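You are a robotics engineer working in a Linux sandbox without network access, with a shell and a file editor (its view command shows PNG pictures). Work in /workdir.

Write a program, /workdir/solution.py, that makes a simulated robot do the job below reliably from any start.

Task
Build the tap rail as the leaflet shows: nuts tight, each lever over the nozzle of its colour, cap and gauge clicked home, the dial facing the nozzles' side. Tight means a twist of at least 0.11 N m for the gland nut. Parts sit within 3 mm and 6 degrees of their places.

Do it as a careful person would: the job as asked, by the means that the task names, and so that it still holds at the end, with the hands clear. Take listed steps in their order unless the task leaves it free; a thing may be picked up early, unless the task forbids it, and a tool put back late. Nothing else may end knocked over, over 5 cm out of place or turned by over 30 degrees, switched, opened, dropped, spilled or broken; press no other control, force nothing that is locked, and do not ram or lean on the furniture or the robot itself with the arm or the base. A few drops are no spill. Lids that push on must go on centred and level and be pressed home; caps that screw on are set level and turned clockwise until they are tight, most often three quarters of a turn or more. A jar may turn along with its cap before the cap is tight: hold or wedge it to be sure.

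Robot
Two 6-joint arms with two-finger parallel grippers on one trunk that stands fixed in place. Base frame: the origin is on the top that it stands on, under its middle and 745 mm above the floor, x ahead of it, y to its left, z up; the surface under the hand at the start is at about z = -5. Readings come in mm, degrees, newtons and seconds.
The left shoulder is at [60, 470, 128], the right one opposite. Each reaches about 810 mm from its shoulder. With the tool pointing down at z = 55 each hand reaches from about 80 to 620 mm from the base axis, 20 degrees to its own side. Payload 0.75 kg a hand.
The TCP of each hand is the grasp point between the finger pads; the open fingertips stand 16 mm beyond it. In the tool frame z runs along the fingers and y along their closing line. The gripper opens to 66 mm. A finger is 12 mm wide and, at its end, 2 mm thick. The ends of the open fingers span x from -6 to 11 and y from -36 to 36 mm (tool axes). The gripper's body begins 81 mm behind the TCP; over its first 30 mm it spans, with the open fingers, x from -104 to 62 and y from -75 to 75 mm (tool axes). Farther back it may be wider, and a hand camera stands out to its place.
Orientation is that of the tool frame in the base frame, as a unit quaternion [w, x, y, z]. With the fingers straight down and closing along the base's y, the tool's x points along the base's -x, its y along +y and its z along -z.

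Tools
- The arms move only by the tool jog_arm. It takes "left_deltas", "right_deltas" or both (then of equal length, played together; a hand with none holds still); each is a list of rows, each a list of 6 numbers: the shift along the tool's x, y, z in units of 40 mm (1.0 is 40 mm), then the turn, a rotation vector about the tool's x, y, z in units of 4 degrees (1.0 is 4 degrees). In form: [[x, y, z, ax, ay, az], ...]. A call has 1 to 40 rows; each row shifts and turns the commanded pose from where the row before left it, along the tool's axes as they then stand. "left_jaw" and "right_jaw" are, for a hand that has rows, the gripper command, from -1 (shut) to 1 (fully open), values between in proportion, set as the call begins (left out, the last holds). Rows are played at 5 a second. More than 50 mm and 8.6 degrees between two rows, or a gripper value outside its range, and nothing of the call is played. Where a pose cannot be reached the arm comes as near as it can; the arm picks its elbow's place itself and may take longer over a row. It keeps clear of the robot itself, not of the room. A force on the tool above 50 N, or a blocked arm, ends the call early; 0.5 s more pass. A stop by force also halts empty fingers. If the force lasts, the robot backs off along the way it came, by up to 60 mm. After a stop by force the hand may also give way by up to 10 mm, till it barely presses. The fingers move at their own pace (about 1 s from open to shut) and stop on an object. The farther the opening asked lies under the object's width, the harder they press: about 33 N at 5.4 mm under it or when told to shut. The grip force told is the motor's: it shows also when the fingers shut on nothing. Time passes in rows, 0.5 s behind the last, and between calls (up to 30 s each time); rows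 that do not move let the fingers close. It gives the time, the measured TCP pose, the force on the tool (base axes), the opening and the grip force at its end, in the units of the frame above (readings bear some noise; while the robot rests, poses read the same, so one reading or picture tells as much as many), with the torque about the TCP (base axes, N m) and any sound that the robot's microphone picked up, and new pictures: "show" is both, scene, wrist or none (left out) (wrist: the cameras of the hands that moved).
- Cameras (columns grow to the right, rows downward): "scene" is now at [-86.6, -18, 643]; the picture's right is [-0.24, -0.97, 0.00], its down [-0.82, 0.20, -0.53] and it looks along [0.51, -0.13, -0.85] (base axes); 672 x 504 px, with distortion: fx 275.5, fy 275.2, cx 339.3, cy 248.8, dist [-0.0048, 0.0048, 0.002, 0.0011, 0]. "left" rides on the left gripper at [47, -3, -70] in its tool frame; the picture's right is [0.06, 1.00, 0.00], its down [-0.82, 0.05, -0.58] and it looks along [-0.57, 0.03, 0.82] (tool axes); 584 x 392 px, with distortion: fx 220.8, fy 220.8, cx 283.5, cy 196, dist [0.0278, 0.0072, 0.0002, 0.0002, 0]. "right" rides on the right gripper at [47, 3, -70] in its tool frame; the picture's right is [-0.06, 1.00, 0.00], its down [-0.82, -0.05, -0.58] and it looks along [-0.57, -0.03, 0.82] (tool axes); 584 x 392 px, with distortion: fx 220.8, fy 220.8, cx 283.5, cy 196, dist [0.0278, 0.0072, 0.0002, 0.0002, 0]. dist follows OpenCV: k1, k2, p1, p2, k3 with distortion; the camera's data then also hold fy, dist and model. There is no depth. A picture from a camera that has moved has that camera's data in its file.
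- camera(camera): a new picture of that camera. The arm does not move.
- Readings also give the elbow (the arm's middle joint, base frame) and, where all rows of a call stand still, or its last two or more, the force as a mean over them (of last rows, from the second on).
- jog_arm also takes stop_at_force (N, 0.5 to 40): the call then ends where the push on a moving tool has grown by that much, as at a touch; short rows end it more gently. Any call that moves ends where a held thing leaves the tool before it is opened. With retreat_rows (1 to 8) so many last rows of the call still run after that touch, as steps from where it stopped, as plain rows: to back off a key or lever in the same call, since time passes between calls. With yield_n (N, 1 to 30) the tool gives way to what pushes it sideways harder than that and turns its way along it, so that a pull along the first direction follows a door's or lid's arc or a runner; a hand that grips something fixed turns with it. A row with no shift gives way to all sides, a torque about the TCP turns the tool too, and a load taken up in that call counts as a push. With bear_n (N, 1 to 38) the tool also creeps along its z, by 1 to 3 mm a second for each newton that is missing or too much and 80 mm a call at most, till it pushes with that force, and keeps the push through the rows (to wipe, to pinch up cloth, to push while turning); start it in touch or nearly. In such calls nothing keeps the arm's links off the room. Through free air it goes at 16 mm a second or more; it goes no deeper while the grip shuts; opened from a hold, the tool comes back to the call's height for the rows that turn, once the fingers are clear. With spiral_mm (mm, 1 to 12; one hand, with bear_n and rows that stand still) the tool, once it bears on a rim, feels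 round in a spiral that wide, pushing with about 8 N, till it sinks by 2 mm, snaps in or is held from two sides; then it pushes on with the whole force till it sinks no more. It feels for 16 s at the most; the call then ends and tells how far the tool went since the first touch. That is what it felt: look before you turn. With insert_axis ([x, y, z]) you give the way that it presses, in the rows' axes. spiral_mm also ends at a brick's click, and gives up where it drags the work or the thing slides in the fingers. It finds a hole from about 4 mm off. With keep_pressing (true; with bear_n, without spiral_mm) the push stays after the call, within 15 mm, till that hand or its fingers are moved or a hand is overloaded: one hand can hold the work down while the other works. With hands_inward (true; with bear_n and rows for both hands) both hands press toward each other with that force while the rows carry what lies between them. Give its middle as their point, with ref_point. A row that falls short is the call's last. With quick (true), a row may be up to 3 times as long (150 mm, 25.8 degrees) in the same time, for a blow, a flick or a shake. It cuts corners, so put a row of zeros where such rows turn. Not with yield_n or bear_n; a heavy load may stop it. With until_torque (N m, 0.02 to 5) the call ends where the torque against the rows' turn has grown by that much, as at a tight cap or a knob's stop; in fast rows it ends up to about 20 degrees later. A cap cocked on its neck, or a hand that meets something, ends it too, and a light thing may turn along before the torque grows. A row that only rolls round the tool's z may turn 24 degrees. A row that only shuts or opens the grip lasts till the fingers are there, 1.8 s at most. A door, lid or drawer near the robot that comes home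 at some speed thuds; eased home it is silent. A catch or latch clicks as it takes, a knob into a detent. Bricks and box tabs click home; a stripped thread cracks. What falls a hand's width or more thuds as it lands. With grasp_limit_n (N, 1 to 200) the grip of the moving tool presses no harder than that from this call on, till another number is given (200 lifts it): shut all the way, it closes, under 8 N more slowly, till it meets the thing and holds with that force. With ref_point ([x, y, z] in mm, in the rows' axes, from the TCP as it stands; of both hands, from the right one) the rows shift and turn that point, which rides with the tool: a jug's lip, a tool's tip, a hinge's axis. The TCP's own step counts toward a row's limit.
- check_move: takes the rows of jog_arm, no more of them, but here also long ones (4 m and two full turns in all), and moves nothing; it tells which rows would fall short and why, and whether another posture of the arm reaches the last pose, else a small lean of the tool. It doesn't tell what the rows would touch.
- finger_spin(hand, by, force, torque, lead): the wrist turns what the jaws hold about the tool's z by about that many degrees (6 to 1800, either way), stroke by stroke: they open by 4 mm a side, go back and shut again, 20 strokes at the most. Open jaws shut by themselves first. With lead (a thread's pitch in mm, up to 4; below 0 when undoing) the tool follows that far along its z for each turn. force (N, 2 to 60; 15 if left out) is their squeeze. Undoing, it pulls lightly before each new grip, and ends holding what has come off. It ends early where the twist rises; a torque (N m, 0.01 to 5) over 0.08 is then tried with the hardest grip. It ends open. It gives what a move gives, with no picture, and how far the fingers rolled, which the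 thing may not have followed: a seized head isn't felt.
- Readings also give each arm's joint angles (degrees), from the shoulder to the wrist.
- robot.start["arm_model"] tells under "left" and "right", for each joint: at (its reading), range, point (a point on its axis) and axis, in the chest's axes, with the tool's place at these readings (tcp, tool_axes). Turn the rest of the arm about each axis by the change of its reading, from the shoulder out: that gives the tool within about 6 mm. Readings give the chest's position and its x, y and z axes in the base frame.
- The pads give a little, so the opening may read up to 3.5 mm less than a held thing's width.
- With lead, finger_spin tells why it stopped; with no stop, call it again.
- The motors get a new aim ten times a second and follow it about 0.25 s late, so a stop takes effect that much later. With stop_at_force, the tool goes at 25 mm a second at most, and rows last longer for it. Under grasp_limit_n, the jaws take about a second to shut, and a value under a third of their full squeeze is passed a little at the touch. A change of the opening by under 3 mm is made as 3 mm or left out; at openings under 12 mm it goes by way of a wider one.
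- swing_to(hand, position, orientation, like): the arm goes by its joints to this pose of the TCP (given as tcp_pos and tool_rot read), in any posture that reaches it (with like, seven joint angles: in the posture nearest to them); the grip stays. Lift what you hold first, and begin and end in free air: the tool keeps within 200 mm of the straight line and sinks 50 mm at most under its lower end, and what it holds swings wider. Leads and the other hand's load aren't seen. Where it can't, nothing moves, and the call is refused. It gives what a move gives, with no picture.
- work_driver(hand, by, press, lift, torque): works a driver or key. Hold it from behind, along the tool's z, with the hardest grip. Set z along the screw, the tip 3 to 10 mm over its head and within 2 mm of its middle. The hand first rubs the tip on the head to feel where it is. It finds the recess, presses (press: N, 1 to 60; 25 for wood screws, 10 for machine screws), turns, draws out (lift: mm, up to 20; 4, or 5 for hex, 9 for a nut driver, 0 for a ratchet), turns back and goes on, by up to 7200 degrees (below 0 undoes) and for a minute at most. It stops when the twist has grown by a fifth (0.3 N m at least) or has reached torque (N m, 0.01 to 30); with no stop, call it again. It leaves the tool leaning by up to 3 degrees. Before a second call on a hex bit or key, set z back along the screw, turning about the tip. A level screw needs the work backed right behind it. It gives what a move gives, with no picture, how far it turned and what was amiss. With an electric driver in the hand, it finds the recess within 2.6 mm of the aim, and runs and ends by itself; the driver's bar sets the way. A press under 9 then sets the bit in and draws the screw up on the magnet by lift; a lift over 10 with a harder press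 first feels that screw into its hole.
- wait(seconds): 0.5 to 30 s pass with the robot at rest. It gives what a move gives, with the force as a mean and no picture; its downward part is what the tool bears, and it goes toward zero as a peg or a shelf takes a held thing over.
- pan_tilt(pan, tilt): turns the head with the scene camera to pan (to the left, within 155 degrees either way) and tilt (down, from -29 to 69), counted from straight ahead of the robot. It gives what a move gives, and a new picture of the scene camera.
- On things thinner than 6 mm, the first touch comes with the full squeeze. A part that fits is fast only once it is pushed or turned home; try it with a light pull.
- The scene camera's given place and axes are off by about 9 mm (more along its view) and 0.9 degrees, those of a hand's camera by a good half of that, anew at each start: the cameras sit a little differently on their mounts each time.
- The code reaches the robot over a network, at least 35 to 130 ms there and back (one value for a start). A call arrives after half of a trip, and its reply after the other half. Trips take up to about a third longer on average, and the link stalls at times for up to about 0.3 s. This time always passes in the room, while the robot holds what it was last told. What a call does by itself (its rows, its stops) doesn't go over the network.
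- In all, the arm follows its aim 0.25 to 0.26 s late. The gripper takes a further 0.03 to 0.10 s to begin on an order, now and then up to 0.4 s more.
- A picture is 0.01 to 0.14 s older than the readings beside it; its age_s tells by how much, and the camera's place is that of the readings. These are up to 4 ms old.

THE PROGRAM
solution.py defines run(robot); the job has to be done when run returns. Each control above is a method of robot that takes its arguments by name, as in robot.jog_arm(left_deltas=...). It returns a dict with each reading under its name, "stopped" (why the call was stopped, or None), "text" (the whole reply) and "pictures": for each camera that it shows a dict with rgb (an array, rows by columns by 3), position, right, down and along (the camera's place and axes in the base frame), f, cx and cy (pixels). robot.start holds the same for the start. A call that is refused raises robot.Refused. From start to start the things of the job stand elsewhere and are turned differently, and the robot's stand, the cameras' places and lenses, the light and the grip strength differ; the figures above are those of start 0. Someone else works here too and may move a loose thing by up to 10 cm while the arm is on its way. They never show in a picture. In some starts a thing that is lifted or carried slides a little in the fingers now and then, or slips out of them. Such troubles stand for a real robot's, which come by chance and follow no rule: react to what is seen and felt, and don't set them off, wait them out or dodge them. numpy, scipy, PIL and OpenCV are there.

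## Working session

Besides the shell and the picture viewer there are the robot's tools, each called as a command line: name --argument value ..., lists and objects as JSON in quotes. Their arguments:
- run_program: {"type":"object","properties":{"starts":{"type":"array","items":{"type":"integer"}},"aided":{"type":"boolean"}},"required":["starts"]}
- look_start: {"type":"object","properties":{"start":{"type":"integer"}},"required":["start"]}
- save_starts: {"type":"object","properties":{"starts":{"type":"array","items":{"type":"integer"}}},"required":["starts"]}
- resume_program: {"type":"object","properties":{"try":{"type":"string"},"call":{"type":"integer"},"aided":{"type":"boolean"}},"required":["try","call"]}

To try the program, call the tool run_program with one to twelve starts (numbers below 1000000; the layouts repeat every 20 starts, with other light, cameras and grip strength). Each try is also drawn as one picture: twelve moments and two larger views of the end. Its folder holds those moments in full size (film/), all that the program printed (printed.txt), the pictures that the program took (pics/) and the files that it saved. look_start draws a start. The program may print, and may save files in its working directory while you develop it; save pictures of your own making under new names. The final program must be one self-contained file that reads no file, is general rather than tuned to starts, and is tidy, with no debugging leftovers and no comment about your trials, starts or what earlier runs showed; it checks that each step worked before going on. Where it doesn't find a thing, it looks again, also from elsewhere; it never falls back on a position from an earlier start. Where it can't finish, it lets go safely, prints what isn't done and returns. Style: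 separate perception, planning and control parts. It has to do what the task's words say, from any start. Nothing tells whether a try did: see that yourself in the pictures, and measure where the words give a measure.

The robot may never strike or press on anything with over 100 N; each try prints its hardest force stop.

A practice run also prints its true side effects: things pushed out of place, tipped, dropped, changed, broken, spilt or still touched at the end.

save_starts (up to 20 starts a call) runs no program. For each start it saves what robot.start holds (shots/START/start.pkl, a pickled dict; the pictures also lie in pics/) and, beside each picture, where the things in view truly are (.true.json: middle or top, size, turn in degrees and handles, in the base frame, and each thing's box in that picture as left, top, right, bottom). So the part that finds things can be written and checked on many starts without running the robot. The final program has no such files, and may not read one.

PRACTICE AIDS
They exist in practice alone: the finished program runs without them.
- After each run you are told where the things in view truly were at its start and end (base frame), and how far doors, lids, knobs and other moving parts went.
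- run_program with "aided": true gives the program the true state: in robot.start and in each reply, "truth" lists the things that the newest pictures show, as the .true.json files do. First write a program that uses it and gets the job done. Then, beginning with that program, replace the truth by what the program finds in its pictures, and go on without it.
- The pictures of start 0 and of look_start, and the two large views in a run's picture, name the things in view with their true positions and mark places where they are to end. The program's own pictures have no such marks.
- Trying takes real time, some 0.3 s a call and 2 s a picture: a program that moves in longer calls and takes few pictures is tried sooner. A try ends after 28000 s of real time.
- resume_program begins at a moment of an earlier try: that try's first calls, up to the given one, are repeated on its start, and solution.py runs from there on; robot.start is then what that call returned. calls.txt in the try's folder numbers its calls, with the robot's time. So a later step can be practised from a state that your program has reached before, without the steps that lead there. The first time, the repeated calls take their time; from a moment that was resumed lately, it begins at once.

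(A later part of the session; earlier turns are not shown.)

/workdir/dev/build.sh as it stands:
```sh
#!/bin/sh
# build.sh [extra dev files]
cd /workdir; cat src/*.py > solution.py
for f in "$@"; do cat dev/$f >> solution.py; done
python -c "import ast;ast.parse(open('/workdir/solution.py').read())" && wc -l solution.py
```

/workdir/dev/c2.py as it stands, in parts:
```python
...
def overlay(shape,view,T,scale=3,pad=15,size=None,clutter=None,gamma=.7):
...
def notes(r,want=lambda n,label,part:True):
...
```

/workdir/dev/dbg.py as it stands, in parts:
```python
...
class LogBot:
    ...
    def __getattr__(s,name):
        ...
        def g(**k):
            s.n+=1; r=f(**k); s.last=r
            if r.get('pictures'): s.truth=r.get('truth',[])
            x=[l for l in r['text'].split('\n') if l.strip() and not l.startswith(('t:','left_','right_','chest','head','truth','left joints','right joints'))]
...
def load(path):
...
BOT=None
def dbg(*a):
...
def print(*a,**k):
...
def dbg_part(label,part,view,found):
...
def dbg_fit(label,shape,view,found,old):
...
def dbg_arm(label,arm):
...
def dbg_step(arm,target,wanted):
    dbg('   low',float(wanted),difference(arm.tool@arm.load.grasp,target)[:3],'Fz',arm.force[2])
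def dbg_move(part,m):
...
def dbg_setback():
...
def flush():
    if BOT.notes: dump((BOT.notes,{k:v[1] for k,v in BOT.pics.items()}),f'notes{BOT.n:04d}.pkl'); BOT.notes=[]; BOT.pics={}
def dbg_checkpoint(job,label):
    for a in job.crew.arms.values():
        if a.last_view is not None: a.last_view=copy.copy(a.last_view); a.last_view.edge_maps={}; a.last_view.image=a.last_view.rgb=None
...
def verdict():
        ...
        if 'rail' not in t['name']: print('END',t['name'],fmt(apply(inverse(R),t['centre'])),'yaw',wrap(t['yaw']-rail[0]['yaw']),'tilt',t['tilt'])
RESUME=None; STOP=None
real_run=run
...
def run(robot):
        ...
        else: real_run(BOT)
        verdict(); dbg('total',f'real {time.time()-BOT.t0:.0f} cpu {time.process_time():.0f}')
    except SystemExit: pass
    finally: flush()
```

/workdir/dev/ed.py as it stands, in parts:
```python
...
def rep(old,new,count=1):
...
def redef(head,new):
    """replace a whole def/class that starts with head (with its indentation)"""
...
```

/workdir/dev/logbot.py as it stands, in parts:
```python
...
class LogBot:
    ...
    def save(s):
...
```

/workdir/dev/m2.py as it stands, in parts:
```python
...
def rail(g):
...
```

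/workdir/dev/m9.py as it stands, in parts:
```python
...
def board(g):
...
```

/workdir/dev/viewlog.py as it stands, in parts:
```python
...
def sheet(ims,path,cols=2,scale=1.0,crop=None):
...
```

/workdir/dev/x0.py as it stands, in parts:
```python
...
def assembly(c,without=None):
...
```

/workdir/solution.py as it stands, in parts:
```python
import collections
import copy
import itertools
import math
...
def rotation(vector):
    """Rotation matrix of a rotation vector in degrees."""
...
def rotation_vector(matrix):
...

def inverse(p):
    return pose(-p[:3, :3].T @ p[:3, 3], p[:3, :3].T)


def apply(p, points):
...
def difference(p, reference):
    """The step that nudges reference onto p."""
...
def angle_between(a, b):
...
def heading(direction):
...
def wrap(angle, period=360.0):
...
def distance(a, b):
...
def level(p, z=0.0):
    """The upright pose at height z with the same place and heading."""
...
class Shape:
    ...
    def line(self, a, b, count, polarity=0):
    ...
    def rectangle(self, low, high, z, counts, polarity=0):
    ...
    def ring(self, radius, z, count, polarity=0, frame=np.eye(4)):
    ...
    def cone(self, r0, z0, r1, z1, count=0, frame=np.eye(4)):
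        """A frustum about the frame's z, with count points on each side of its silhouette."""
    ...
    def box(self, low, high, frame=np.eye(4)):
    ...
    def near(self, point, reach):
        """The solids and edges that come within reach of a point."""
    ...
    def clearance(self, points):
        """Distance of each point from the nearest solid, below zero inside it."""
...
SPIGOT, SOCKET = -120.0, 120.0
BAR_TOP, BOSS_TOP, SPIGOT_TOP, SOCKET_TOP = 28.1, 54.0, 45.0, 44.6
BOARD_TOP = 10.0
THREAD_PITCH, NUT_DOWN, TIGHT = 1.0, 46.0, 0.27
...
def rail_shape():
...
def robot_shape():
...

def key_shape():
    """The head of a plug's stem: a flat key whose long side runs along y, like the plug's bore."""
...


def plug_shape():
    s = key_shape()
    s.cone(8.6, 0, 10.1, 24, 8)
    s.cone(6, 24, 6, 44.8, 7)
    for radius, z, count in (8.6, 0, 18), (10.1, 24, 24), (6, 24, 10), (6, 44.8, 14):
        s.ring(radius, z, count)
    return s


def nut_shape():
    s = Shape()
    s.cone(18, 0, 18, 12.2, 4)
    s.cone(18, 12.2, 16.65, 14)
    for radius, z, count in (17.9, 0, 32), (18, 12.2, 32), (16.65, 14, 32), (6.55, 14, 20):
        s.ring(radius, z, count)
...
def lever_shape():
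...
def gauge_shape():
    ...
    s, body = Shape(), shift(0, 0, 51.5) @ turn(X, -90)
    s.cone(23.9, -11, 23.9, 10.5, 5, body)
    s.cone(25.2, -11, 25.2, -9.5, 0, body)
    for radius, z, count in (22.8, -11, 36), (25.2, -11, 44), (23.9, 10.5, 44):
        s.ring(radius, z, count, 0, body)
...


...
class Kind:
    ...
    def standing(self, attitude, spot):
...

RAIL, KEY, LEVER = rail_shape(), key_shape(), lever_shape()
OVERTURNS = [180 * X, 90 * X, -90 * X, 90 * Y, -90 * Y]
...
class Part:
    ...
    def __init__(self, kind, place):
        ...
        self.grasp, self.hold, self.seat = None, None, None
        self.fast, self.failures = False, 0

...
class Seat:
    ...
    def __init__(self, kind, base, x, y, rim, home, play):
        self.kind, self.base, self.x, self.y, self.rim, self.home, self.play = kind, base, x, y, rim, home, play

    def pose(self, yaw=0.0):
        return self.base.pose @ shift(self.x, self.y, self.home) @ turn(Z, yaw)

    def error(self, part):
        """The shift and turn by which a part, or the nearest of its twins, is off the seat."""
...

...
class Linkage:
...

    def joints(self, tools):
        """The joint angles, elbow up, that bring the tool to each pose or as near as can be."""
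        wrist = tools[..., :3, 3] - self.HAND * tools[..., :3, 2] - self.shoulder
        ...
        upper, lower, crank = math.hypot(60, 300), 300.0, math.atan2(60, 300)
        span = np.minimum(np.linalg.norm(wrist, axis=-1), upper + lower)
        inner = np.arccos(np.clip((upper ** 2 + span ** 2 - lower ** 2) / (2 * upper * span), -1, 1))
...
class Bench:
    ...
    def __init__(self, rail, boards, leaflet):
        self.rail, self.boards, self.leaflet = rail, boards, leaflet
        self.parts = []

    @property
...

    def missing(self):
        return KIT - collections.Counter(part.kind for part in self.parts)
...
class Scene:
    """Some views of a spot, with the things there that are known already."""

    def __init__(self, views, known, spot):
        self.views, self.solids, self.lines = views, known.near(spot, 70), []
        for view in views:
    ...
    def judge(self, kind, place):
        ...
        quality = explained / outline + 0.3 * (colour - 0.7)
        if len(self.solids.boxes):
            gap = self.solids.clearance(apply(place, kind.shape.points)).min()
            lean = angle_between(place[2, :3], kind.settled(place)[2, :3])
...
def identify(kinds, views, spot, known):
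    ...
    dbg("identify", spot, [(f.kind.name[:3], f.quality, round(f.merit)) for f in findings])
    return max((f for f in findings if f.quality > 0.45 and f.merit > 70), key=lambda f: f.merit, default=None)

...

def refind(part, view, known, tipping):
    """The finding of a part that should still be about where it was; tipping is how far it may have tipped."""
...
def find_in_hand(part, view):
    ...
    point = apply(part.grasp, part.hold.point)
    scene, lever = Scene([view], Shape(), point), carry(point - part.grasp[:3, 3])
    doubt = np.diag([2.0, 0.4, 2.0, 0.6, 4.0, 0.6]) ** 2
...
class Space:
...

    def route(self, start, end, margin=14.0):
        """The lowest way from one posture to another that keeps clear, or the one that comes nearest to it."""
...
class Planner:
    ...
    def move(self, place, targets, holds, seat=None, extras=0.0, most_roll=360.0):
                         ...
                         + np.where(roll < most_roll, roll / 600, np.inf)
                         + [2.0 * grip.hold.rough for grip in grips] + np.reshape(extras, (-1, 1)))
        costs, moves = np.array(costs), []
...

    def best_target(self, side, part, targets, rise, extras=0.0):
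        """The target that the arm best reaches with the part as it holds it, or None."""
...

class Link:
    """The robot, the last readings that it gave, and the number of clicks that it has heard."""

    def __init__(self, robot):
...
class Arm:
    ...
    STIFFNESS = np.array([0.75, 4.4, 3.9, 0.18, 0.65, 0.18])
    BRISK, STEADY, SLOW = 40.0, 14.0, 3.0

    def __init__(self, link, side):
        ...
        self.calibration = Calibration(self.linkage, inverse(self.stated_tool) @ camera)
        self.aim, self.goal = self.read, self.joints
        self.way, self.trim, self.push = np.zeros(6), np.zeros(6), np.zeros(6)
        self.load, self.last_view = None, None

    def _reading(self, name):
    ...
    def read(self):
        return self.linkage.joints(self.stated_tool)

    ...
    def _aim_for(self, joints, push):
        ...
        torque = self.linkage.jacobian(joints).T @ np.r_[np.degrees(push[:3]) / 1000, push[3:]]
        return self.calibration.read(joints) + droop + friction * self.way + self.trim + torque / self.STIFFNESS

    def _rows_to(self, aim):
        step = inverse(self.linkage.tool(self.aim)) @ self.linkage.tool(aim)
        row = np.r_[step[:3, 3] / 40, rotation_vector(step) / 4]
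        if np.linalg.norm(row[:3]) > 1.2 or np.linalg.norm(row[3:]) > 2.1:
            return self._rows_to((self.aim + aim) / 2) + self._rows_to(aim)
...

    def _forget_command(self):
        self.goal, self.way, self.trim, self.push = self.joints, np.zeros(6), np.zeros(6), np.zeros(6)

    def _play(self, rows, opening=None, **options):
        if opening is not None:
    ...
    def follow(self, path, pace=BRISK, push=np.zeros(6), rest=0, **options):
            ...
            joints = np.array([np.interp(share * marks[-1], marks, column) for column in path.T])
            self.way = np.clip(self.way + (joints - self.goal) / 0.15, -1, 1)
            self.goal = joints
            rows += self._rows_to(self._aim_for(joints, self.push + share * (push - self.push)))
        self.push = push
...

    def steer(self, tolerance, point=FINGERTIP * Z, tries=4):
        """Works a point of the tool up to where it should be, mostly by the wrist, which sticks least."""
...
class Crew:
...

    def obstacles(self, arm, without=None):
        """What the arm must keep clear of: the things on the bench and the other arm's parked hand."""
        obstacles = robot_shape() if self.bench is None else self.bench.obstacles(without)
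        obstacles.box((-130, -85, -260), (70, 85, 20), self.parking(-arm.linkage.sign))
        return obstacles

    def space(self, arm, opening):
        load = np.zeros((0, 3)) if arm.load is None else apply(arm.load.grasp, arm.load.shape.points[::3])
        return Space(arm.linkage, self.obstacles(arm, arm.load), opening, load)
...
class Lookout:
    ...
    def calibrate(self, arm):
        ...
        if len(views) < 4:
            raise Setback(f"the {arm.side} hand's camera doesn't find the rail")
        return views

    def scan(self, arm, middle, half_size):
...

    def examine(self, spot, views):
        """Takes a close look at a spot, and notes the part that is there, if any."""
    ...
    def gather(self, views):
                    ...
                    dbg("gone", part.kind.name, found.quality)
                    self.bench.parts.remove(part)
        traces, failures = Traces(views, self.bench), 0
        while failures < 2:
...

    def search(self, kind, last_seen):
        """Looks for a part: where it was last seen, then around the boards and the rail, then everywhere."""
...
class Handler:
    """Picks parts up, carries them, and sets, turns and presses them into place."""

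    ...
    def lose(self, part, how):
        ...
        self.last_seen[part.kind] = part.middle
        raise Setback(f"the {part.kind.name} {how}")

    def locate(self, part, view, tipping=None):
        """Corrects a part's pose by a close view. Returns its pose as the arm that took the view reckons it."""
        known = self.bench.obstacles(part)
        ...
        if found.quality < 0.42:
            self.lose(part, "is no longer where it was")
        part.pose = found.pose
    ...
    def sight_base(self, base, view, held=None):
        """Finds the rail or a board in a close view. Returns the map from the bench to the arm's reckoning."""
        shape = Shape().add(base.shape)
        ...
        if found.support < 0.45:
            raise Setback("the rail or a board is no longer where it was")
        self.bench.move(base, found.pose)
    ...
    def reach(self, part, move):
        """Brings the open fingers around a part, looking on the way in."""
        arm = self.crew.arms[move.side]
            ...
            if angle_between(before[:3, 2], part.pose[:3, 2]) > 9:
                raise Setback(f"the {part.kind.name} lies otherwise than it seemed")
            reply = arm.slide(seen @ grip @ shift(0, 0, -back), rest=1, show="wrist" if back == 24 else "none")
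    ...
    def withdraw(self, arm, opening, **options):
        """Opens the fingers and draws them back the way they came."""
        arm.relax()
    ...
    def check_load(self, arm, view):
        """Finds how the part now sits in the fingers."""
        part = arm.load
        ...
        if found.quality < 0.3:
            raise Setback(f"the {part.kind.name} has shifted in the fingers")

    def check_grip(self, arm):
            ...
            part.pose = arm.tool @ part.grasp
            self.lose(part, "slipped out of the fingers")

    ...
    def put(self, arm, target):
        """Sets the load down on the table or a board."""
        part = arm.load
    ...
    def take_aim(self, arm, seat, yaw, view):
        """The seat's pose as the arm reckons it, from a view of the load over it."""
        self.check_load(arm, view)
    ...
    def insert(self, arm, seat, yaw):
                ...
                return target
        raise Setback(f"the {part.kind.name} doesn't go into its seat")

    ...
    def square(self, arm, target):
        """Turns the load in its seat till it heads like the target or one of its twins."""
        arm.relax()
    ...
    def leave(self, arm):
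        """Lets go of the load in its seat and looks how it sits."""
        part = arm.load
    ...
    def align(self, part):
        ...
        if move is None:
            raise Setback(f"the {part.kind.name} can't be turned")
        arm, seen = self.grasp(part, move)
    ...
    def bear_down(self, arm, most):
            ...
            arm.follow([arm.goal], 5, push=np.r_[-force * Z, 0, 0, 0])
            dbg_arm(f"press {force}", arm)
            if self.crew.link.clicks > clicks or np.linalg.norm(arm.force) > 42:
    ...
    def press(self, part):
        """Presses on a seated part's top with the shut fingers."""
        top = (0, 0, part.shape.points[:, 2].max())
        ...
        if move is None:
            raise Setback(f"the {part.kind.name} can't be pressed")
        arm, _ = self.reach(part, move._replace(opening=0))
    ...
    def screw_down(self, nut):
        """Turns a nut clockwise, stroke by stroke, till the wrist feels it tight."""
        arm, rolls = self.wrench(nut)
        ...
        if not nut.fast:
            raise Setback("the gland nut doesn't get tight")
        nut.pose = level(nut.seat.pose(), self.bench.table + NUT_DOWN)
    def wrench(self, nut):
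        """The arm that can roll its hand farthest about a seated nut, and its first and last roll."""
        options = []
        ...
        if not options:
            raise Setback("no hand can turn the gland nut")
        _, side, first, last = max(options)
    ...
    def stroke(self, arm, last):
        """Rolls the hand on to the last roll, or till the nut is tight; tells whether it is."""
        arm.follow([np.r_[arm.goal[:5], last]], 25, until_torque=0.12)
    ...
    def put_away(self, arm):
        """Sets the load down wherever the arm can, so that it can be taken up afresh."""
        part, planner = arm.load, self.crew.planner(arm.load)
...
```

View /workdir/v.png

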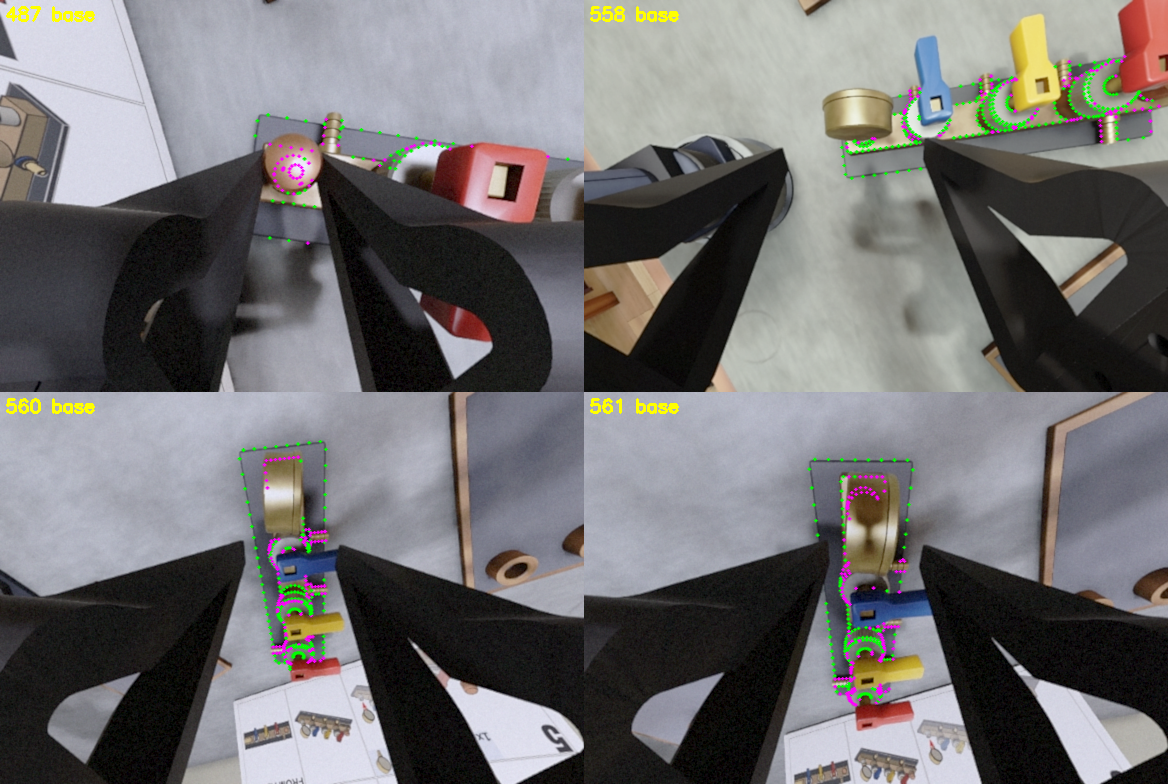

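```bash
cd /workdir/dev; cat > t.py <<'E'
from c2 import *
N=list(notes('24_0',lambda n,l,p:n in(558,560,561)))
ims=[]
for x in N:
    print(x.n,x.label,x.pose[:3,3],x.old[:3,3],x.view.eye, x.part and x.part.seat.pose()[:3,3])
    if x.label=='base':
        s=Shape().add(GAUGE.shape,shift(120,0,30)@turn(Z,-5))
        for b in BOSSES: s.add(LEVER,shift(b,0,72))
        ims.append((x.n,overlay(s,x.view,x.pose,size=420))); print(apply(inverse(x.pose),x.view.eye))
sheet(ims,'../v.png',3)
E
python t.py
```

```text
558 base [257.4  -63.58  -7.23] [256.42 -63.5   -7.35] [134.58 -65.63 234.91] None
[113.49  48.63 241.88]
558 locate [150.24 -21.3   21.17] [144.39 -19.31  22.59] [141.55 -69.6  234.08] [142.2  -19.56  22.41]
560 base [257.27 -64.61  -9.96] [257.4  -63.58  -7.35] [118.49  -6.64 229.  ] None
[154.71  -3.45 236.81]
560 locate [155.28 -18.23  21.61] [148.84 -21.96  21.11] [129.15  -9.26 228.57] [142.2  -19.56  22.41]
561 base [259.25 -65.03 -10.2 ] [257.27 -64.61  -7.35] [109.51 -14.7  185.78] None
[165.3    7.18 192.11]
561 locate [159.67 -18.76  21.42] [154.8  -17.92  21.49] [132.71 -21.06 183.36] [142.2  -19.56  22.41]
```

View /workdir/v.png

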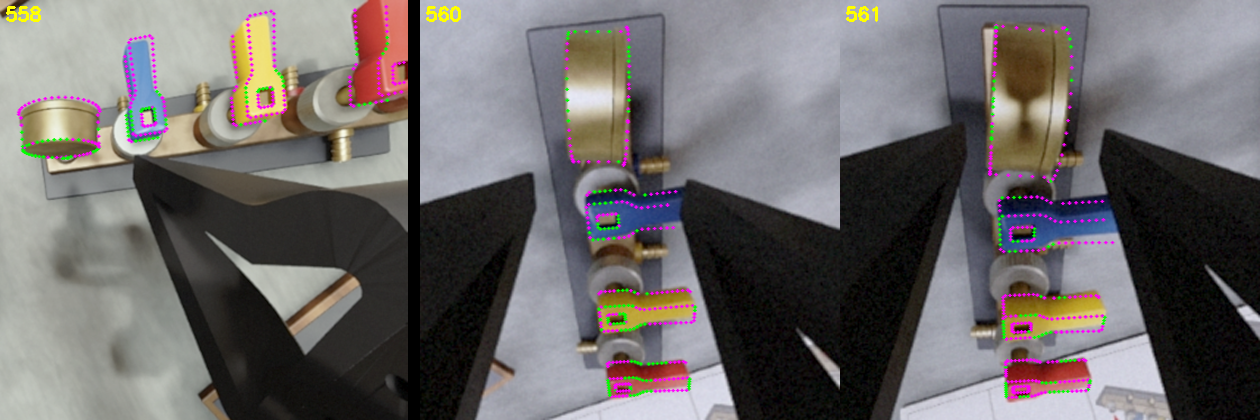

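```bash
cd /workdir/dev; python - <<'E'
from ed import *
redef('def inverse(','''
def inverse(p):
    return np.linalg.inv(p)
''')
redef('def key_shape(','')
redef('def plug_shape(','''
def plug_shape():
    """A plug. Its stem ends in a flat key whose long side runs along y, like the plug's bore."""
    s = Shape()
    s.cone(8.5, 0, 10, 24, 8)
    s.cone(5.95, 24, 5.95, 45, 7)
    for radius, z, count in (8.5, 0, 18), (10, 24, 24), (5.95, 24, 10), (5.95, 45, 14):
        s.ring(radius, z, count)
    s.box((-3.2, -4.4, 45), (3.2, 4.4, 55))
    s.rectangle((-3.2, -4.4), (3.2, 4.4), 55, [7, 9])
    for x, y in itertools.product((-3.2, 3.2), (-4.4, 4.4)):
        s.line((x, y, 45), (x, y, 55), 4)
    return s
''')
rep("RAIL, KEY, LEVER = rail_shape(), key_shape(), lever_shape()","RAIL, LEVER = rail_shape(), lever_shape()")
rep('''    s.cone(23.9, -11, 23.9, 10.5, 5, body)
    s.cone(25.2, -11, 25.2, -9.5, 0, body)
    for radius, z, count in (22.8, -11, 36), (25.2, -11, 44), (23.9, 10.5, 44):''','''    s.cone(24, -6.3, 24, 10.4, 6, body)
    s.cone(25, -11.2, 25, -6.3, 2, body)
    for radius, z, count in (22.8, -11.2, 36), (25, -11.2, 44), (25, -6.3, 44), (24, 10.4, 44):''')
rep('''        self.fast, self.failures = False, 0''','''        self.fast, self.adjustments = False, 0''')
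rep('''        span = np.minimum(np.linalg.norm(wrist, axis=-1), upper + lower)''','''        span = np.minimum(np.linalg.norm(wrist, axis=-1), min(stretch, upper + lower))''')
rep('''    def joints(self, tools):
        """The joint angles, elbow up, that bring the tool to each pose or as near as can be."""''','''    def joints(self, tools, stretch=598.5):
        """The joint angles, elbow up, that bring the tool to each pose, or as near as the wrist may stretch."""''')
rep("return self.linkage.joints(self.stated_tool)","return self.linkage.joints(self.stated_tool, np.inf)")
rep("def route(self, start, end, margin=14.0)","def route(self, start, end, margin=18.0)")

# bench
rep('''        self.parts = []
''','''        self.parts, self.lost = [], []
''')
rep('''    def missing(self):''','''    def assembly(self, landmark):
        """A landmark's shape with the parts that are seated on it."""
        shape = Shape().add(landmark.shape)
        for part in self.seated_on(landmark):
            shape.add(part.shape, inverse(landmark.pose) @ part.pose, edges=part.kind is NUT and part.fast)
        return shape

    def forget(self, part):
        """Takes a part to be no longer where it was last seen."""
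        self.parts.remove(part)
        self.lost.append(part)

    def missing(self):''')

# scene
rep('''    """Some views of a spot, with the things there that are known already."""

    def __init__(self, views, known, spot):
        self.views, self.solids, self.lines = views, known.near(spot, 70), []''','''    """Some views of a spot, with the things there that are known already; a loose part must rest on them."""

    def __init__(self, views, known, spot, loose=True):
        self.views, self.solids, self.lines, self.loose = views, known.near(spot, 70), [], loose''')
rep("        if len(self.solids.boxes):\n","        if self.loose:\n")
rep("Scene([view], Shape(), point)","Scene([view], Shape(), point, loose=False)")
rep("f.quality > 0.45 and f.merit > 70","f.quality > 0.48 and f.merit > 88")
redef('def refind(','''
def refind(part, view, known):
    """The finding of a loose part that should still be about where it was."""
    tipping = 0.5 if angle_between(part.pose[2, :3], part.kind.settled(part.pose)[2, :3]) < 2 else 5
    scene, lever = Scene([view], known, part.middle), carry(part.middle - part.pose[:3, 3])
    prior = lever.T @ spread([5, 5, 1, tipping, tipping, 20]) @ lever
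    starts = [pose(3 * way) @ part.pose for way in (0 * X, X, -X, Y, -Y)]
    starts += [pose(part.middle, rotation(Z * angle)) @ pose(-part.middle) @ part.pose for angle in (-10, 10)]
    if part.kind is PLUG:
        starts += [part.pose @ turn(Z, angle) for angle in (-60, -30, 30, 60, 90)]
    fits = [fit(part.shape, [view], start, prior, NEAR, scene.solids) for start in starts]
    return max((scene.judge(part.kind, found.pose) for found in fits), key=lambda finding: finding.merit)


def find_seated(part, views, known):
    """The finding of a part that should be in its seat, but may be turned or stand proud."""
    seat, best = part.seat, None
    scene, yaw = Scene(views, known, part.middle, loose=False), seat.error(part)[5]
    spins = range(0, 180, 20) if part.kind is PLUG else [0] if part.kind.round else [0, -8, 8, -20, 20]
    for height in np.arange(0, seat.rim - seat.home + 2, 5.5):
        starts = [shift(0, 0, height) @ seat.pose(yaw + spin) @ seat.droop for spin in spins]
        fits = [fit(part.shape, views, start, spread([0.7, 0.7, 1, 1.5, 1.5, 12]), NEAR, scene.solids)
                for start in starts]
        found = max((scene.judge(part.kind, each.pose) for each in fits), key=lambda finding: finding.merit)
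        if best is None or found.merit > 1.2 * max(best.merit, 0) + 12:
            best = found
    return best
''')
rep('''play = kind, base, x, y, rim, home, play
''','''play = kind, base, x, y, rim, home, play
        self.droop = shift(0, 0.7, 0.7) @ turn(X, 5.3) if kind in LEVERS else np.eye(4)
''')
rep('''    def error(self, part):''','''    def holds(self, part):
        """Whether a part is down in the seat, and upright."""
        error = self.error(part)
        return error[2] < 3.5 and np.linalg.norm(error[3:5]) < 9

    def error(self, part):''')

# planner
rep('''                         + [2.0 * grip.hold.rough for grip in grips]''','''                         + [2.0 * (grip.hold is not holds[0]) for grip in grips]''')
redef('    def best_target(','''
    def manages(self, side, part, target, rise):
        """Whether the arm can lower the part, as it holds it, onto a pose from so far above."""
        linkage, tool = self.linkages[side], target @ inverse(part.grasp)
        joints = linkage.joints(np.array([shift(0, 0, 4) @ tool, shift(0, 0, rise) @ tool]))
        gap = Space(linkage, self.obstacles[side], part.hold.width + 5).gap(joints[0])
        return linkage.margin(joints).min() > -2.5 and gap > -1

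    def best_target(self, side, part, targets, rise, extras=0.0):
        """The target that the arm best reaches with the part as it holds it, or None."""
        costs = self.strain(side, np.reshape(targets, (-1, 4, 4)) @ inverse(part.grasp), rise) + extras
        return next((targets[k] for k in np.argsort(costs)
                     if costs[k] < np.inf and self.manages(side, part, targets[k], rise)), None)
''')

# arm
rep('''        self.aim, self.goal = self.read, self.joints
        self.way, self.trim, self.push = np.zeros(6), np.zeros(6), np.zeros(6)
        self.load, self.last_view = None, None
''','''        self.aim, self.load, self.last_view = self.read, None, None
        self._forget_command()

    def _forget_command(self):
        self.goal = self.urged = self.joints
        self.way, self.trim, self.push = np.zeros((3, 6))
''')
rep('''    def _forget_command(self):
        self.goal, self.way, self.trim, self.push = self.joints, np.zeros(6), np.zeros(6), np.zeros(6)

''','')
rep('''        return self.calibration.read(joints) + droop + friction * self.way + self.trim + torque / self.STIFFNESS
''','''        urged = joints + self.trim + torque / self.STIFFNESS
        self.goal, self.urged, self.way = joints, urged, np.clip(self.way + (urged - self.urged) / 0.15, -1, 1)
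        return self.calibration.read(urged) + droop + friction * self.way
''')
rep('''            self.way = np.clip(self.way + (joints - self.goal) / 0.15, -1, 1)
            self.goal = joints
''','')
rep('''rotation_vector(step) / 4]
        if np.linalg.norm(row[:3]) > 1.2 or np.linalg.norm(row[3:]) > 2.1:''','''rotation_vector(step) / 4].round(7)
        if np.linalg.norm(row[:3]) > 1.2 or np.linalg.norm(row[3:]) > (2.1 if row[:5].any() else 5.9):''')
redef('    def steer(','''
    def error(self, point):
        """The shift and turn by which a point of the tool falls short of its goal."""
        return difference(self.linkage.tool(self.goal) @ pose(point), self.tool @ pose(point))

    def correct(self, point, height=False):
        """Lets the next move make up for a point's error: sideways by the wrist, which sticks least."""
        slope = carry(self.tool[:3, :3] @ point) @ self.linkage.jacobian(self.goal)
        rows, joints = ([0, 1, 2, 5], [1, 3, 4, 5]) if height else ([0, 1, 5], [3, 4, 5])
        step = np.linalg.pinv(slope[np.ix_(rows, joints)], 0.02) @ self.error(point)[rows].clip(-4, 4)
        self.trim[joints] = np.clip(self.trim[joints] + 0.7 * step, -2.5, 2.5)

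    def steer(self, point, tolerance):
        """Works a point of the tool up to its goal."""
        for _ in range(3):
            error = self.error(point)
            if np.linalg.norm(error[:2]) < tolerance and error[2] > -1.6:
                break
            self.correct(point, height=error[2] < -1.6)
            self.follow([self.goal])
''')
rep("BRISK, STEADY, SLOW = 40.0, 14.0, 3.0","BRISK, STEADY = 40.0, 16.0")
rep('''

class Link:''','''

class Strayed(Setback):
    """The rail or a board isn't where it was."""


class Hopeless(Setback):
    """Trying again at once won't help."""


class Link:''')

# crew
rep('''        obstacles = robot_shape() if self.bench is None else self.bench.obstacles(without)
''','''        obstacles = robot_shape()
        if self.bench is not None:
            obstacles = self.bench.obstacles(without)
            for part in self.bench.lost:
                obstacles.add(part.shape, part.pose)
''')
redef('    def search(','''
    def close_views(self, point):
        """Views of a point from one side after the other, taken as they are asked for."""
        arm = self.crew.handiest_arms(point)[0]
        for roll, side in (np.clip(arm.goal[5], -90, 90), 0), (0, 18), (-90, -18), (90, 0):
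            tool = self.choose_view(arm, point, [(roll, away, out, side) for away in (135, 165, 200)
                                                 for out in (15, 30, 0, 40)])
            if tool is not None:
                yield self.crew.look_from(arm, tool, FULL_OPENING)

    def find_landmarks(self):
        """Finds the rail and the boards anew, in case they have been moved."""
        for landmark in [self.bench.rail, *self.bench.boards.values()]:
            middle, shape, fits = landmark.pose[:3, 3], self.bench.assembly(landmark), []
            arm = self.crew.nearest_arms(middle)[0]
            for roll in 0, 90, -90:
                tool = self.choose_view(arm, middle, [(roll, 300, out, 0) for out in (0, 12, 24, 36)])
                if tool is not None and not any(found.support > 0.6 for found in fits):
                    view = self.crew.look_from(arm, tool)
                    fits += [find_near(shape, view, landmark.pose, 6, [0]),
                             find_near(shape, view, landmark.pose, 110, range(-30, 31, 5))]
            fits = [found for found in fits if found.support > 0.45 and found.length > 400]
            dbg("landmark", [(found.support, difference(found.pose, landmark.pose)) for found in fits])
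            if fits:
                self.bench.move(landmark, max(fits, key=lambda found: found.support).pose)

    def _searches(self, kind):
        """Looks where a part was last seen, then where it may hide, then everywhere; pauses after each look."""
        last_seen = [part.middle for part in self.bench.lost if part.kind is kind][-1:]
        views = [view for spot in last_seen for view in self.comb(spot, 130)]
        yield
        if last_seen:
            self.find_landmarks()
        for spot in self.bench.hiding_places():
            if all(distance(spot[:2], other[:2]) < 130 for other in last_seen):
                yield self.examine(spot, views, [kind], 2)
        middles = [thing.pose[:3, 3] for thing in [*self.bench.boards.values(), self.bench.rail]]
        for spot in last_seen + middles:
            yield self.comb(spot, 280)

    def comb(self, point, half_size):
        spot = np.r_[point[:2], self.bench.table + BOARD_TOP]
        views = self.scan(self.crew.nearest_arms(spot)[0], spot, half_size)
        self.gather(views)
        return views

    def search(self, kind):
        """Looks for one more part of a kind; tells whether it was found."""
        missing = self.bench.missing()[kind]
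        found = any(self.bench.missing()[kind] < missing for _ in self._searches(kind))
        self.bench.lost = [part for part in self.bench.lost if part.kind in self.bench.missing()]
        return found
''')
redef('    def examine(','''
    def examine(self, spot, views, kinds=tuple(KIT), looks=1):
        """Takes some close looks at a spot, and notes the part that is there, if any."""
        known = self.bench.obstacles()
        for look in range(looks):
            for arm in self.crew.handiest_arms(spot):
                roll = np.clip(arm.goal[5], -100, 100) - look * math.copysign(100, arm.goal[5])
                wishes = [(roll + other, away, out, 0) for away in (155, 185, 215) for out in (0, 15, -15, 30)
                          for other in (0, 40, -40, 80, -80, 180)]
                tool = self.choose_view(arm, spot + 25 * Z, wishes)
                if tool is not None:
                    views = views + [anchored(self.crew.look_from(arm, tool, FULL_OPENING), known)]
                    break
        found = identify(kinds, views, spot, known)
        if found is None:
            return None
        self.bench.parts.append(Part(found.kind, found.pose))
        dbg_part("found", self.bench.parts[-1], views[-1], found)
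        return self.bench.parts[-1]
''')
rep("                    self.bench.parts.remove(part)\n        traces","                    self.bench.forget(part)\n        traces")
rep('''    def obstacles(self, arm, without=None):''','''    def handiest_arms(self, point):
        """Both arms, the one at work first if the point is well within its reach."""
        return sorted(self.nearest_arms(point),
                      key=lambda arm: arm is not self.busy or distance(arm.linkage.shoulder, point) > 560)

    def obstacles(self, arm, without=None):''')
E
cat > ../src/85_hands.py <<'E'


class Handler:
    """Picks parts up, carries them, and sets, turns and presses them into place."""

    TIPS = FINGERTIP * Z
    HOPS = [(0, 0)] * 2 + [(radius * math.cos(angle), radius * math.sin(angle))
                           for radius, count in ((1.0, 6), (1.9, 8)) for angle in np.arange(count) * 2 * np.pi / count]

    def __init__(self, crew, lookout):
        self.crew, self.lookout, self.bench = crew, lookout, crew.bench

    def lose(self, part, how):
        self.bench.forget(part)
        raise Setback(f"the {part.kind.name} {how}")

    def sight_base(self, base, view, held=None):
        """Finds the rail or a board in a close view. Returns the map from the bench to the arm's reckoning."""
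        shape = self.bench.assembly(base)
        found = fit(shape, [view], base.pose, spread([2, 2, 2, 0.4, 0.4, 0.5]), NEAR, held)
        if found.support < 0.55:
            found = max(found, find_near(shape, view, base.pose, 15, clutter=held), key=lambda other: other.support)
        dbg_fit("base", shape, view, found, base.pose)
        if found.support < 0.4:
            raise Strayed("the rail or a board is no longer where it was")
        self.bench.move(base, found.pose)
        return found.pose @ inverse(base.pose)

    def anchor(self, view, part):
        """The view with its camera's pose corrected by what stands around a part."""
        if part.seat is None:
            return anchored(view, self.bench.obstacles(part))
        return view.seen_from(inverse(self.sight_base(part.seat.base, view)) @ view.pose)

    def locate(self, part, view):
        """Corrects a part's pose by a close view. Returns its pose as the arm that took the view reckons it."""
        true_view = self.anchor(view, part)
        known = self.bench.obstacles(part)
        found = refind(part, true_view, known) if part.seat is None else find_seated(part, [true_view], known)
        dbg_part("locate", part, true_view, found)
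        if found.quality > (0.42 if part.seat is None else 0.6):
            part.pose = found.pose
        elif part.seat is None:
            self.lose(part, "is no longer where it was")
        return view.pose @ inverse(true_view.pose) @ part.pose

    def inspect(self, part, views=()):
        """Finds how a part sits in its seat, from more sides if the first view leaves a doubt."""
        seen, found = [], None
        for view in itertools.islice(itertools.chain(views, self.lookout.close_views(part.middle + 15 * Z)), 3):
            seen.append(self.anchor(view, part))
            found = find_seated(part, seen, self.bench.obstacles(part))
            dbg_part("inspect", part, seen[-1], found)
            if found.quality > 0.4:
                part.pose = found.pose
            if found.quality > 0.62 and part.seat.holds(part):
                break
        dbg("sits", part.kind.name, part.seat.error(part))
        if found is not None and found.quality <= 0.4:
            self.lose(part, "is not in its seat")

    def reach(self, part, move):
        """Brings the open fingers around a part, looking on the way in."""
        arm, tool = self.crew.arms[move.side], part.pose @ move.tool
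        view = self.crew.look_from(arm, tool @ shift(0, 0, -STANDOFF), move.opening)
        for last_look in False, True:
            before, seen = part.pose, self.locate(part, view)
            if angle_between(before[:3, 2], part.pose[:3, 2]) > 9:
                raise Setback(f"the {part.kind.name} lies otherwise than it seemed")
            spin = turn(Z, -rotation_vector(inverse(before) @ part.pose)[2] * part.kind.round)
            grip = spin @ inverse(before) @ tool
            tool = part.pose @ grip
            if not last_look:
                view = arm.view(arm.slide(seen @ grip @ shift(0, 0, -26), rest=1, show="wrist"))
        for back in 13, 5, 0:
            arm.correct(self.TIPS, height=True)
            arm.slide(seen @ grip @ shift(0, 0, -back), 10)
        arm.steer(self.TIPS, 1.0)
        dbg_arm("reached", arm)
        return arm, seen

    def grasp(self, part, move):
        arm, seen = self.reach(part, move)
        arm.grip(0)
        if not -5 < arm.opening - move.hold.width < 3:
            dbg_arm("gripped", arm)
            self.withdraw(arm, move.opening)
            if part.seat is None:
                self.bench.forget(part)
            raise Setback(f"the {part.kind.name} didn't come between the fingers as planned")
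        part.hold, part.grasp, arm.load = move.hold, squared_up(inverse(arm.tool) @ seen, move.hold), part
        return arm, seen

    @staticmethod
    def withdraw(arm, opening, **options):
        """Opens the fingers and draws them back the way they came."""
        arm.relax()
        if arm.load is not None:
            arm.load.pose, arm.load = arm.tool @ arm.load.grasp, None
        arm.grip(min(opening, FULL_OPENING))
        return arm.slide(arm.linkage.tool(arm.goal) @ shift(0, 0, -STANDOFF), rest=1, **options)

    def check_grip(self, arm):
        if arm.opening < 3:
            part, arm.load = arm.load, None
            part.pose = part.kind.standing(part.pose, np.r_[apply(arm.tool, self.TIPS)[:2], self.bench.table])
            self.lose(part, "slipped out of the fingers")

    def check_load(self, arm, view):
        """Finds how the part now sits in the fingers."""
        self.check_grip(arm)
        part, view = arm.load, view.seen_from(arm.calibration.mount)
        found = find_in_hand(part, view)
        dbg_part("in hand", part, view, found)
        if found.quality < 0.3:
            raise Setback(f"the {part.kind.name} has shifted in the fingers")
        part.grasp, part.pose = found.pose, arm.tool @ found.pose

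    def pick(self, part, move):
        arm, _ = self.grasp(part, move)
        part.seat, part.fast = None, False
        self.check_load(arm, arm.view(arm.slide(shift(0, 0, LIFT) @ arm.linkage.tool(arm.goal), rest=1, show="wrist")))
        return arm

    @staticmethod
    def lower(arm, target, rim=0.0, play=np.inf):
        """Lowers the load onto a pose, centring it over the rim. Tells how far over the pose it was stopped."""
        grasp, stalls, waits = arm.load.grasp, 0, 0
        wanted, off = (arm.linkage.tool(arm.goal) @ grasp - target)[2, 3], (arm.tool @ grasp - target)[:3, 3]
        while off[2] > 1.2 and wanted > -15 and stalls < 4 and not (stalls and arm.force[2] > 14 - 3 * stalls):
            wait = rim - 1 < off[2] < rim + 4 and np.linalg.norm(off[:2]) > 0.5 * play and waits < 4 and not stalls
            wanted -= 0 if wait else 5 if 8 < off[2] < rim - 4 else 3
            arm.correct(grasp[:3, 3])
            arm.slide(shift(0, 0, wanted) @ target @ inverse(grasp), 8)
            before, off = off, (arm.tool @ grasp - target)[:3, 3]
            waits, stalls = waits + wait, (stalls + 1) * (before[2] - off[2] < 0.8 and not wait)
            dbg_step(arm, target, wanted)
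        return off[2]

    def put(self, arm, target):
        """Sets the load down on the table or a board."""
        part = arm.load
        view = self.crew.look_from(arm, shift(0, 0, LIFT) @ target @ inverse(part.grasp))
        self.check_grip(arm)
        with contextlib.suppress(Setback):
            self.check_load(arm, view)
        if not self.crew.planner(part).manages(arm.side, part, target, 10):
            target = part.kind.standing(part.pose, np.r_[part.middle[:2], apply(target, part.shape.points)[:, 2].min()])
        reckoned = view.pose @ inverse(self.anchor(view, part).pose) @ target
        arm.slide(shift(0, 0, 8) @ reckoned @ inverse(part.grasp))
        self.lower(arm, shift(0, 0, -1) @ reckoned)
        reply = self.withdraw(arm, part.hold.width + 10, show="wrist")
        part.pose = target
        self.locate(part, arm.view(reply))

    def take_aim(self, arm, seat, yaw, view):
        """The seat's pose as the arm reckons it, from a view of the load over it."""
        part = arm.load
        self.check_load(arm, view)
        target = self.sight_base(seat.base, view, Shape().add(part.shape, part.pose)) @ seat.pose(yaw)
        if not self.crew.planner(part).manages(arm.side, part, seat.pose(yaw), seat.rim - seat.home):
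            raise Setback(f"the {part.kind.name} can't go in as it is held")
        return target

    def insert(self, arm, seat, yaw):
        """Lowers the load into a seat, trying all round it where it is stopped. Returns the seat's reckoned pose."""
        part, depth = arm.load, seat.rim - seat.home
        view = self.crew.look_from(arm, shift(0, 0, depth + HOVER) @ seat.pose(yaw) @ inverse(part.grasp))
        target, height = self.take_aim(arm, seat, yaw, view), depth + 2
        for attempt, hop in enumerate(self.HOPS):
            aside, look = shift(*np.multiply(hop, seat.play), 0), attempt in (0, 1, 4, 8, 12)
            reply = arm.slide(shift(0, 0, height + 6) @ aside @ target @ inverse(part.grasp), 10,
                              rest=look, show="wrist" if look else "none")
            if look:
                target = self.take_aim(arm, seat, yaw, arm.view(reply))
            height = self.lower(arm, aside @ target, min(height + 1, depth), seat.play)
            dbg("hop", attempt, height)
            if height < min(2.5 + attempt, 5):
                part.seat, part.adjustments = seat, 0
                return target
        raise Setback(f"the {part.kind.name} doesn't go into its seat")

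    @staticmethod
    def square(arm, target):
        """Turns the load in its seat till it heads like the target or one of its twins."""
        arm.relax()
        centre = pose((arm.tool @ arm.load.grasp)[:3, 3])
        for _ in range(4):
            turns = [difference(target, arm.tool @ arm.load.grasp @ twin)[3:] for twin in arm.load.kind.twins]
            angle = min(turns, key=np.linalg.norm)[2]
            if abs(angle) < 0.4:
                break
            tool = inverse(centre) @ arm.linkage.tool(arm.goal)
            tools = [centre @ turn(Z, share * angle) @ tool for share in np.linspace(0, 1, 16)[1:]]
            arm.follow(arm.linkage.joints(np.array(tools)), 20)

    def leave(self, arm):
        """Lets go of the load in its seat and looks how it sits."""
        part = arm.load
        self.inspect(part, [arm.view(self.withdraw(arm, part.hold.width + 10, show="wrist"))])

    def align(self, part, click=False):
        """Takes hold of a seated part, turns it to head as it should, and pushes it home if it is to click."""
        planner, holds = self.crew.planner(part), [hold for hold in part.kind.holds if not hold.rough]
        target = part.pose @ pose(matrix=rotation(part.pose[2, :3] * -part.seat.error(part)[5]))
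        move = planner.move(part.pose, [target], holds, most_roll=140)
        part.adjustments += 1
        if move is None:
            raise Setback(f"the {part.kind.name} can't be turned")
        arm, seen = self.grasp(part, move)
        target = seen @ inverse(part.pose) @ part.seat.pose()
        self.check_load(arm, arm.view())
        self.square(arm, target)
        if click:
            self.bear_down(arm, part)
        self.leave(arm)

    def bear_down(self, arm, part):
        """Pushes straight down on a part, harder and harder, till it clicks."""
        clicks = self.crew.link.clicks
        for force in range(4, 49, 4):
            arm.correct(self.TIPS)
            arm.follow([arm.goal], 6, push=np.r_[-force * Z, 0, 0, 0])
            dbg_arm(f"press {force}", arm)
            part.fast |= self.crew.link.clicks > clicks
            if part.fast or np.linalg.norm(arm.force) > 41:
                break

    def press(self, part):
        """Presses on a seated part's top with the shut fingers."""
        top = (0, 0, part.shape.points[:, 2].max())
        move = self.crew.planner(part).move(part.pose, [part.pose], [Hold(top, None, 0, (-3,))], most_roll=30)
        part.adjustments += 1
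        if move is None:
            raise Setback(f"the {part.kind.name} can't be pressed")
        arm, _ = self.reach(part, move._replace(opening=0))
        arm.slide(shift(0, 0, -3) @ arm.linkage.tool(arm.goal), 4)
        self.bear_down(arm, part)
        arm.follow([arm.goal], 15)
        arm.slide(shift(0, 0, 12) @ arm.linkage.tool(arm.goal))
        self.inspect(part, [arm.view(self.withdraw(arm, 16, show="wrist"))])

    def wrench(self, nut, grip):
        """The arm that can roll its hand farthest about a seated nut, and its first and last roll."""
        options = []
        for arm in self.crew.arms.values():
            space = Space(arm.linkage, self.crew.obstacles(arm, nut), 50)
            joints, high = (arm.linkage.joints(shift(0, 0, z) @ nut.seat.pose() @ grip) for z in (-4, 45))
            margin = min(arm.linkage.margin(np.r_[each[:5], 0]) for each in (joints, high))
            free = {roll: space.gap(np.r_[joints[:5], roll]) > 5 for roll in range(-160, 161, 10)}
            for is_free, run in itertools.groupby(free, free.get):
                first, *_, last = 2 * list(run)
                if is_free and margin > -2 and last - first >= 60:
                    options.append((last - first + 6 * min(margin, 40), arm.side, first, last))
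        if not options:
            raise Hopeless("no hand can turn the gland nut")
        _, side, first, last = max(options)
        return self.crew.arms[side], first, last

    def screw_down(self, nut):
        """Turns a nut clockwise, stroke by stroke, till the wrist feels it tight."""
        grip = pose((0, 0, 13), DOWN)
        arm, first, last = self.wrench(nut, grip)

        def posture(place):
            return np.r_[arm.linkage.joints(level(place, place[2, 3] - nut.sunk) @ grip)[:5], first]

        view = self.crew.look_from(arm, shift(0, 0, 45) @ arm.linkage.tool(posture(nut.seat.pose())), 50)
        seen = self.sight_base(self.bench.rail, view) @ nut.seat.pose()
        arm.slide(shift(0, 0, 22) @ arm.linkage.tool(posture(seen)))
        arm.correct(self.TIPS, height=True)
        for count in range(math.ceil(1800 / (last - first))):
            arm.follow([posture(seen)], 110 if count else arm.STEADY)
            arm.steer(self.TIPS, 1.2)
            arm.grip(0)
            if abs(arm.opening - NUT.holds[0].width) > 5:
                break
            nut.fast = self.stroke(arm, nut, last)
            arm.grip(50)
            if nut.fast:
                break
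        self.inspect(nut, [arm.view(self.withdraw(arm, 50, show="wrist"))])
        if not nut.fast:
            raise Setback("the gland nut doesn't get tight")
        nut.pose = level(nut.seat.pose(), self.bench.table + NUT_DOWN)

    @staticmethod
    def stroke(arm, nut, last):
        """Rolls the hand on to the last roll, or till the nut is tight; tells whether it is."""
        first, free = arm.goal[5], (nut.seat.home - nut.sunk - NUT_DOWN - 0.3) / THREAD_PITCH * 360
        for roll, pace in (min(first + free, last), 60), (last, 20):
            if roll > arm.goal[5] and arm.follow([np.r_[arm.goal[:5], roll]], pace, until_torque=0.12)["stopped"]:
                break
        dbg_arm("stroke", arm)
        while arm.twist < TIGHT and arm.goal[5] < (last + 6 if arm.twist > 0.12 else last - 1):
            arm.follow([arm.goal + [0, 0, 0, 0, 0, 2]])
            dbg_arm("more", arm)
        nut.sunk += (arm.joints[5] - first) / 360 * THREAD_PITCH
        tight = arm.twist >= TIGHT
        if tight:
            arm.relax()
        return tight

    def put_away(self, arm):
        """Sets the load down wherever the arm can, so that it can be taken up afresh."""
        part, planner = arm.load, self.crew.planner(arm.load)
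        if apply(arm.tool @ part.grasp, part.shape.points)[:, 2].min() < self.bench.table + 90:
            arm.slide(shift(0, 0, 35) @ arm.linkage.tool(arm.goal))
        for stages, holder in planner.stages(part.middle):
            target = None if holder else planner.best_target(arm.side, part, stages, LIFT)
            if target is not None:
                return self.put(arm, target)
        spot = min(planner.free_spots(part.middle), key=lambda spot: distance(spot, arm.linkage.shoulder))
        return self.put(arm, part.kind.standing(arm.tool @ part.grasp, spot))

    def free_hand(self, arm):
        """Gets a hand empty and out of any tight spot."""
        if arm.load is None:
            if arm is self.crew.busy and self.crew.space(arm, arm.opening).gap(arm.joints) < 12:
                self.withdraw(arm, arm.opening + 6)
        elif arm.load.seat is not None:
            self.leave(arm)
        else:
            arm.grip(0)
            self.check_grip(arm)
            self.put_away(arm)
E
cat > ../src/90_job.py <<'E'


# ----------------------------------------------------------------------------
# The job.
# ----------------------------------------------------------------------------

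Step = collections.namedtuple("Step", "name seat under")


def leaflet_steps(rail, levers):
    """The steps in the leaflet's order; each names the step whose part must be in place under its own."""
    plugs, nuts, handles = [], [], []
    for x, lever in zip(BOSSES, levers):
        tap = lever.name.replace("lever", "tap")
        plugs.append(Step(f"plug of the {tap}", Seat(PLUG, rail, x, 0, BOSS_TOP, 29, 2.0), None))
        nuts.append(Step(f"nut of the {tap}, tight", Seat(NUT, rail, x, 0, 75.3, 49, 1.4), plugs[-1]))
        handles.append(Step(f"{lever.name} over its nozzle", Seat(lever, rail, x, 0, 83, 72, 0.9), nuts[-1]))
    cap = Step("blanking cap, clicked home", Seat(CAP, rail, SPIGOT, 0, SPIGOT_TOP, 34, 1.0), None)
    gauge = Step("pressure gauge, clicked home", Seat(GAUGE, rail, SOCKET, 0, SOCKET_TOP, 30, 1.0), None)
    return [*plugs, *nuts, *handles, cap, gauge]


class Job:
    """Builds the tap rail step by step, and checks each step before it goes on."""

    SETBACKS = 10

    def __init__(self, robot):
        self.crew = Crew(robot)
        self.lookout, self.handler = None, None
        self.steps, self.done = [], set()

    def prepare(self):
        """Calibrates the arms, finds all things, and reads the nozzles' colours."""
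        self.lookout, self.crew.bench, views = Lookout(self.crew), None, []
        for arm in self.crew.arms.values():
            arm.calibration.values[:] = 0
            arm.take_over()
            self.crew.park(arm)
        self.lookout.look_with_head()
        for side in "right", "left":
            views = self.lookout.calibrate(self.crew.arms[side])
            self.lookout.survey_board(self.crew.arms[side])
        bench = self.crew.bench
        for kind in list(bench.missing().elements()):
            if kind in bench.missing():
                self.lookout.search(kind)
        self.steps = leaflet_steps(bench.rail, nozzle_colours(views, bench.rail))
        self.handler = Handler(self.crew, self.lookout)

    def part_in(self, seat):
        return next((part for part in self.crew.bench.parts if part.seat is seat), None)

    def targets(self, step):
        """The poses in which the step's part may go in, and the cost of each."""
        seat = step.seat
        if seat.kind in LEVERS:
            plug = self.part_in(step.under.under.seat)
            return [seat.pose(plug.seat.error(plug)[5]) @ twin for twin in seat.kind.twins], 0.0
        angles = range(0, 360, 10 if seat.kind is PLUG else 15) if seat.kind.round else [0]
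        return [seat.pose(angle) for angle in angles], [2.5 * (seat.kind is PLUG and angle % 180 != 0) for angle in angles]

    def choose_move(self, step):
        """The loose part that is best brought to the step's seat, and its first move."""
        seat, bench = step.seat, self.crew.bench
        if seat.kind in bench.missing() and any(part.kind is seat.kind for part in bench.lost):
            self.lookout.search(seat.kind)
        loose = [part for part in bench.parts if part.kind is seat.kind and part not in bench.seated_on(bench.rail)]
        if not loose:
            raise Hopeless(f"no {seat.kind.name} is to be found")
        in_the_way = [part for part in loose if RAIL.clearance(apply(inverse(bench.rail.pose), part.middle)) < 30]
        targets, extras = self.targets(step)
        plans = [(self.crew.planner(part).first_move(part.pose, targets, seat, extras), part) for part in loose]
        if not any(move for move, _ in plans):
            self.handler.lose(loose[0], "can't be taken as it seems to lie")
        return min((plan for plan in plans if plan[0]), key=lambda plan: (plan[1] not in in_the_way, plan[0].cost))

    def bring(self, step):
        """Makes one move that brings a loose part nearer to the step's seat, or into it."""
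        handler, (move, part) = self.handler, self.choose_move(step)
        dbg_move(part, move)
        arm, target, seat = handler.pick(part, move), move.target, move.seat
        if seat is None:
            return handler.put(arm, target)
        planner, rise = self.crew.planner(part), seat.rim - seat.home + 6
        if seat is step.seat and not planner.manages(arm.side, part, target, rise):
            targets, extras = self.targets(step)
            target = planner.best_target(arm.side, part, targets, rise, extras)
            if target is None:
                raise Setback(f"the {part.kind.name} can't go in as it is held")
        if target[2, 2] < 0:
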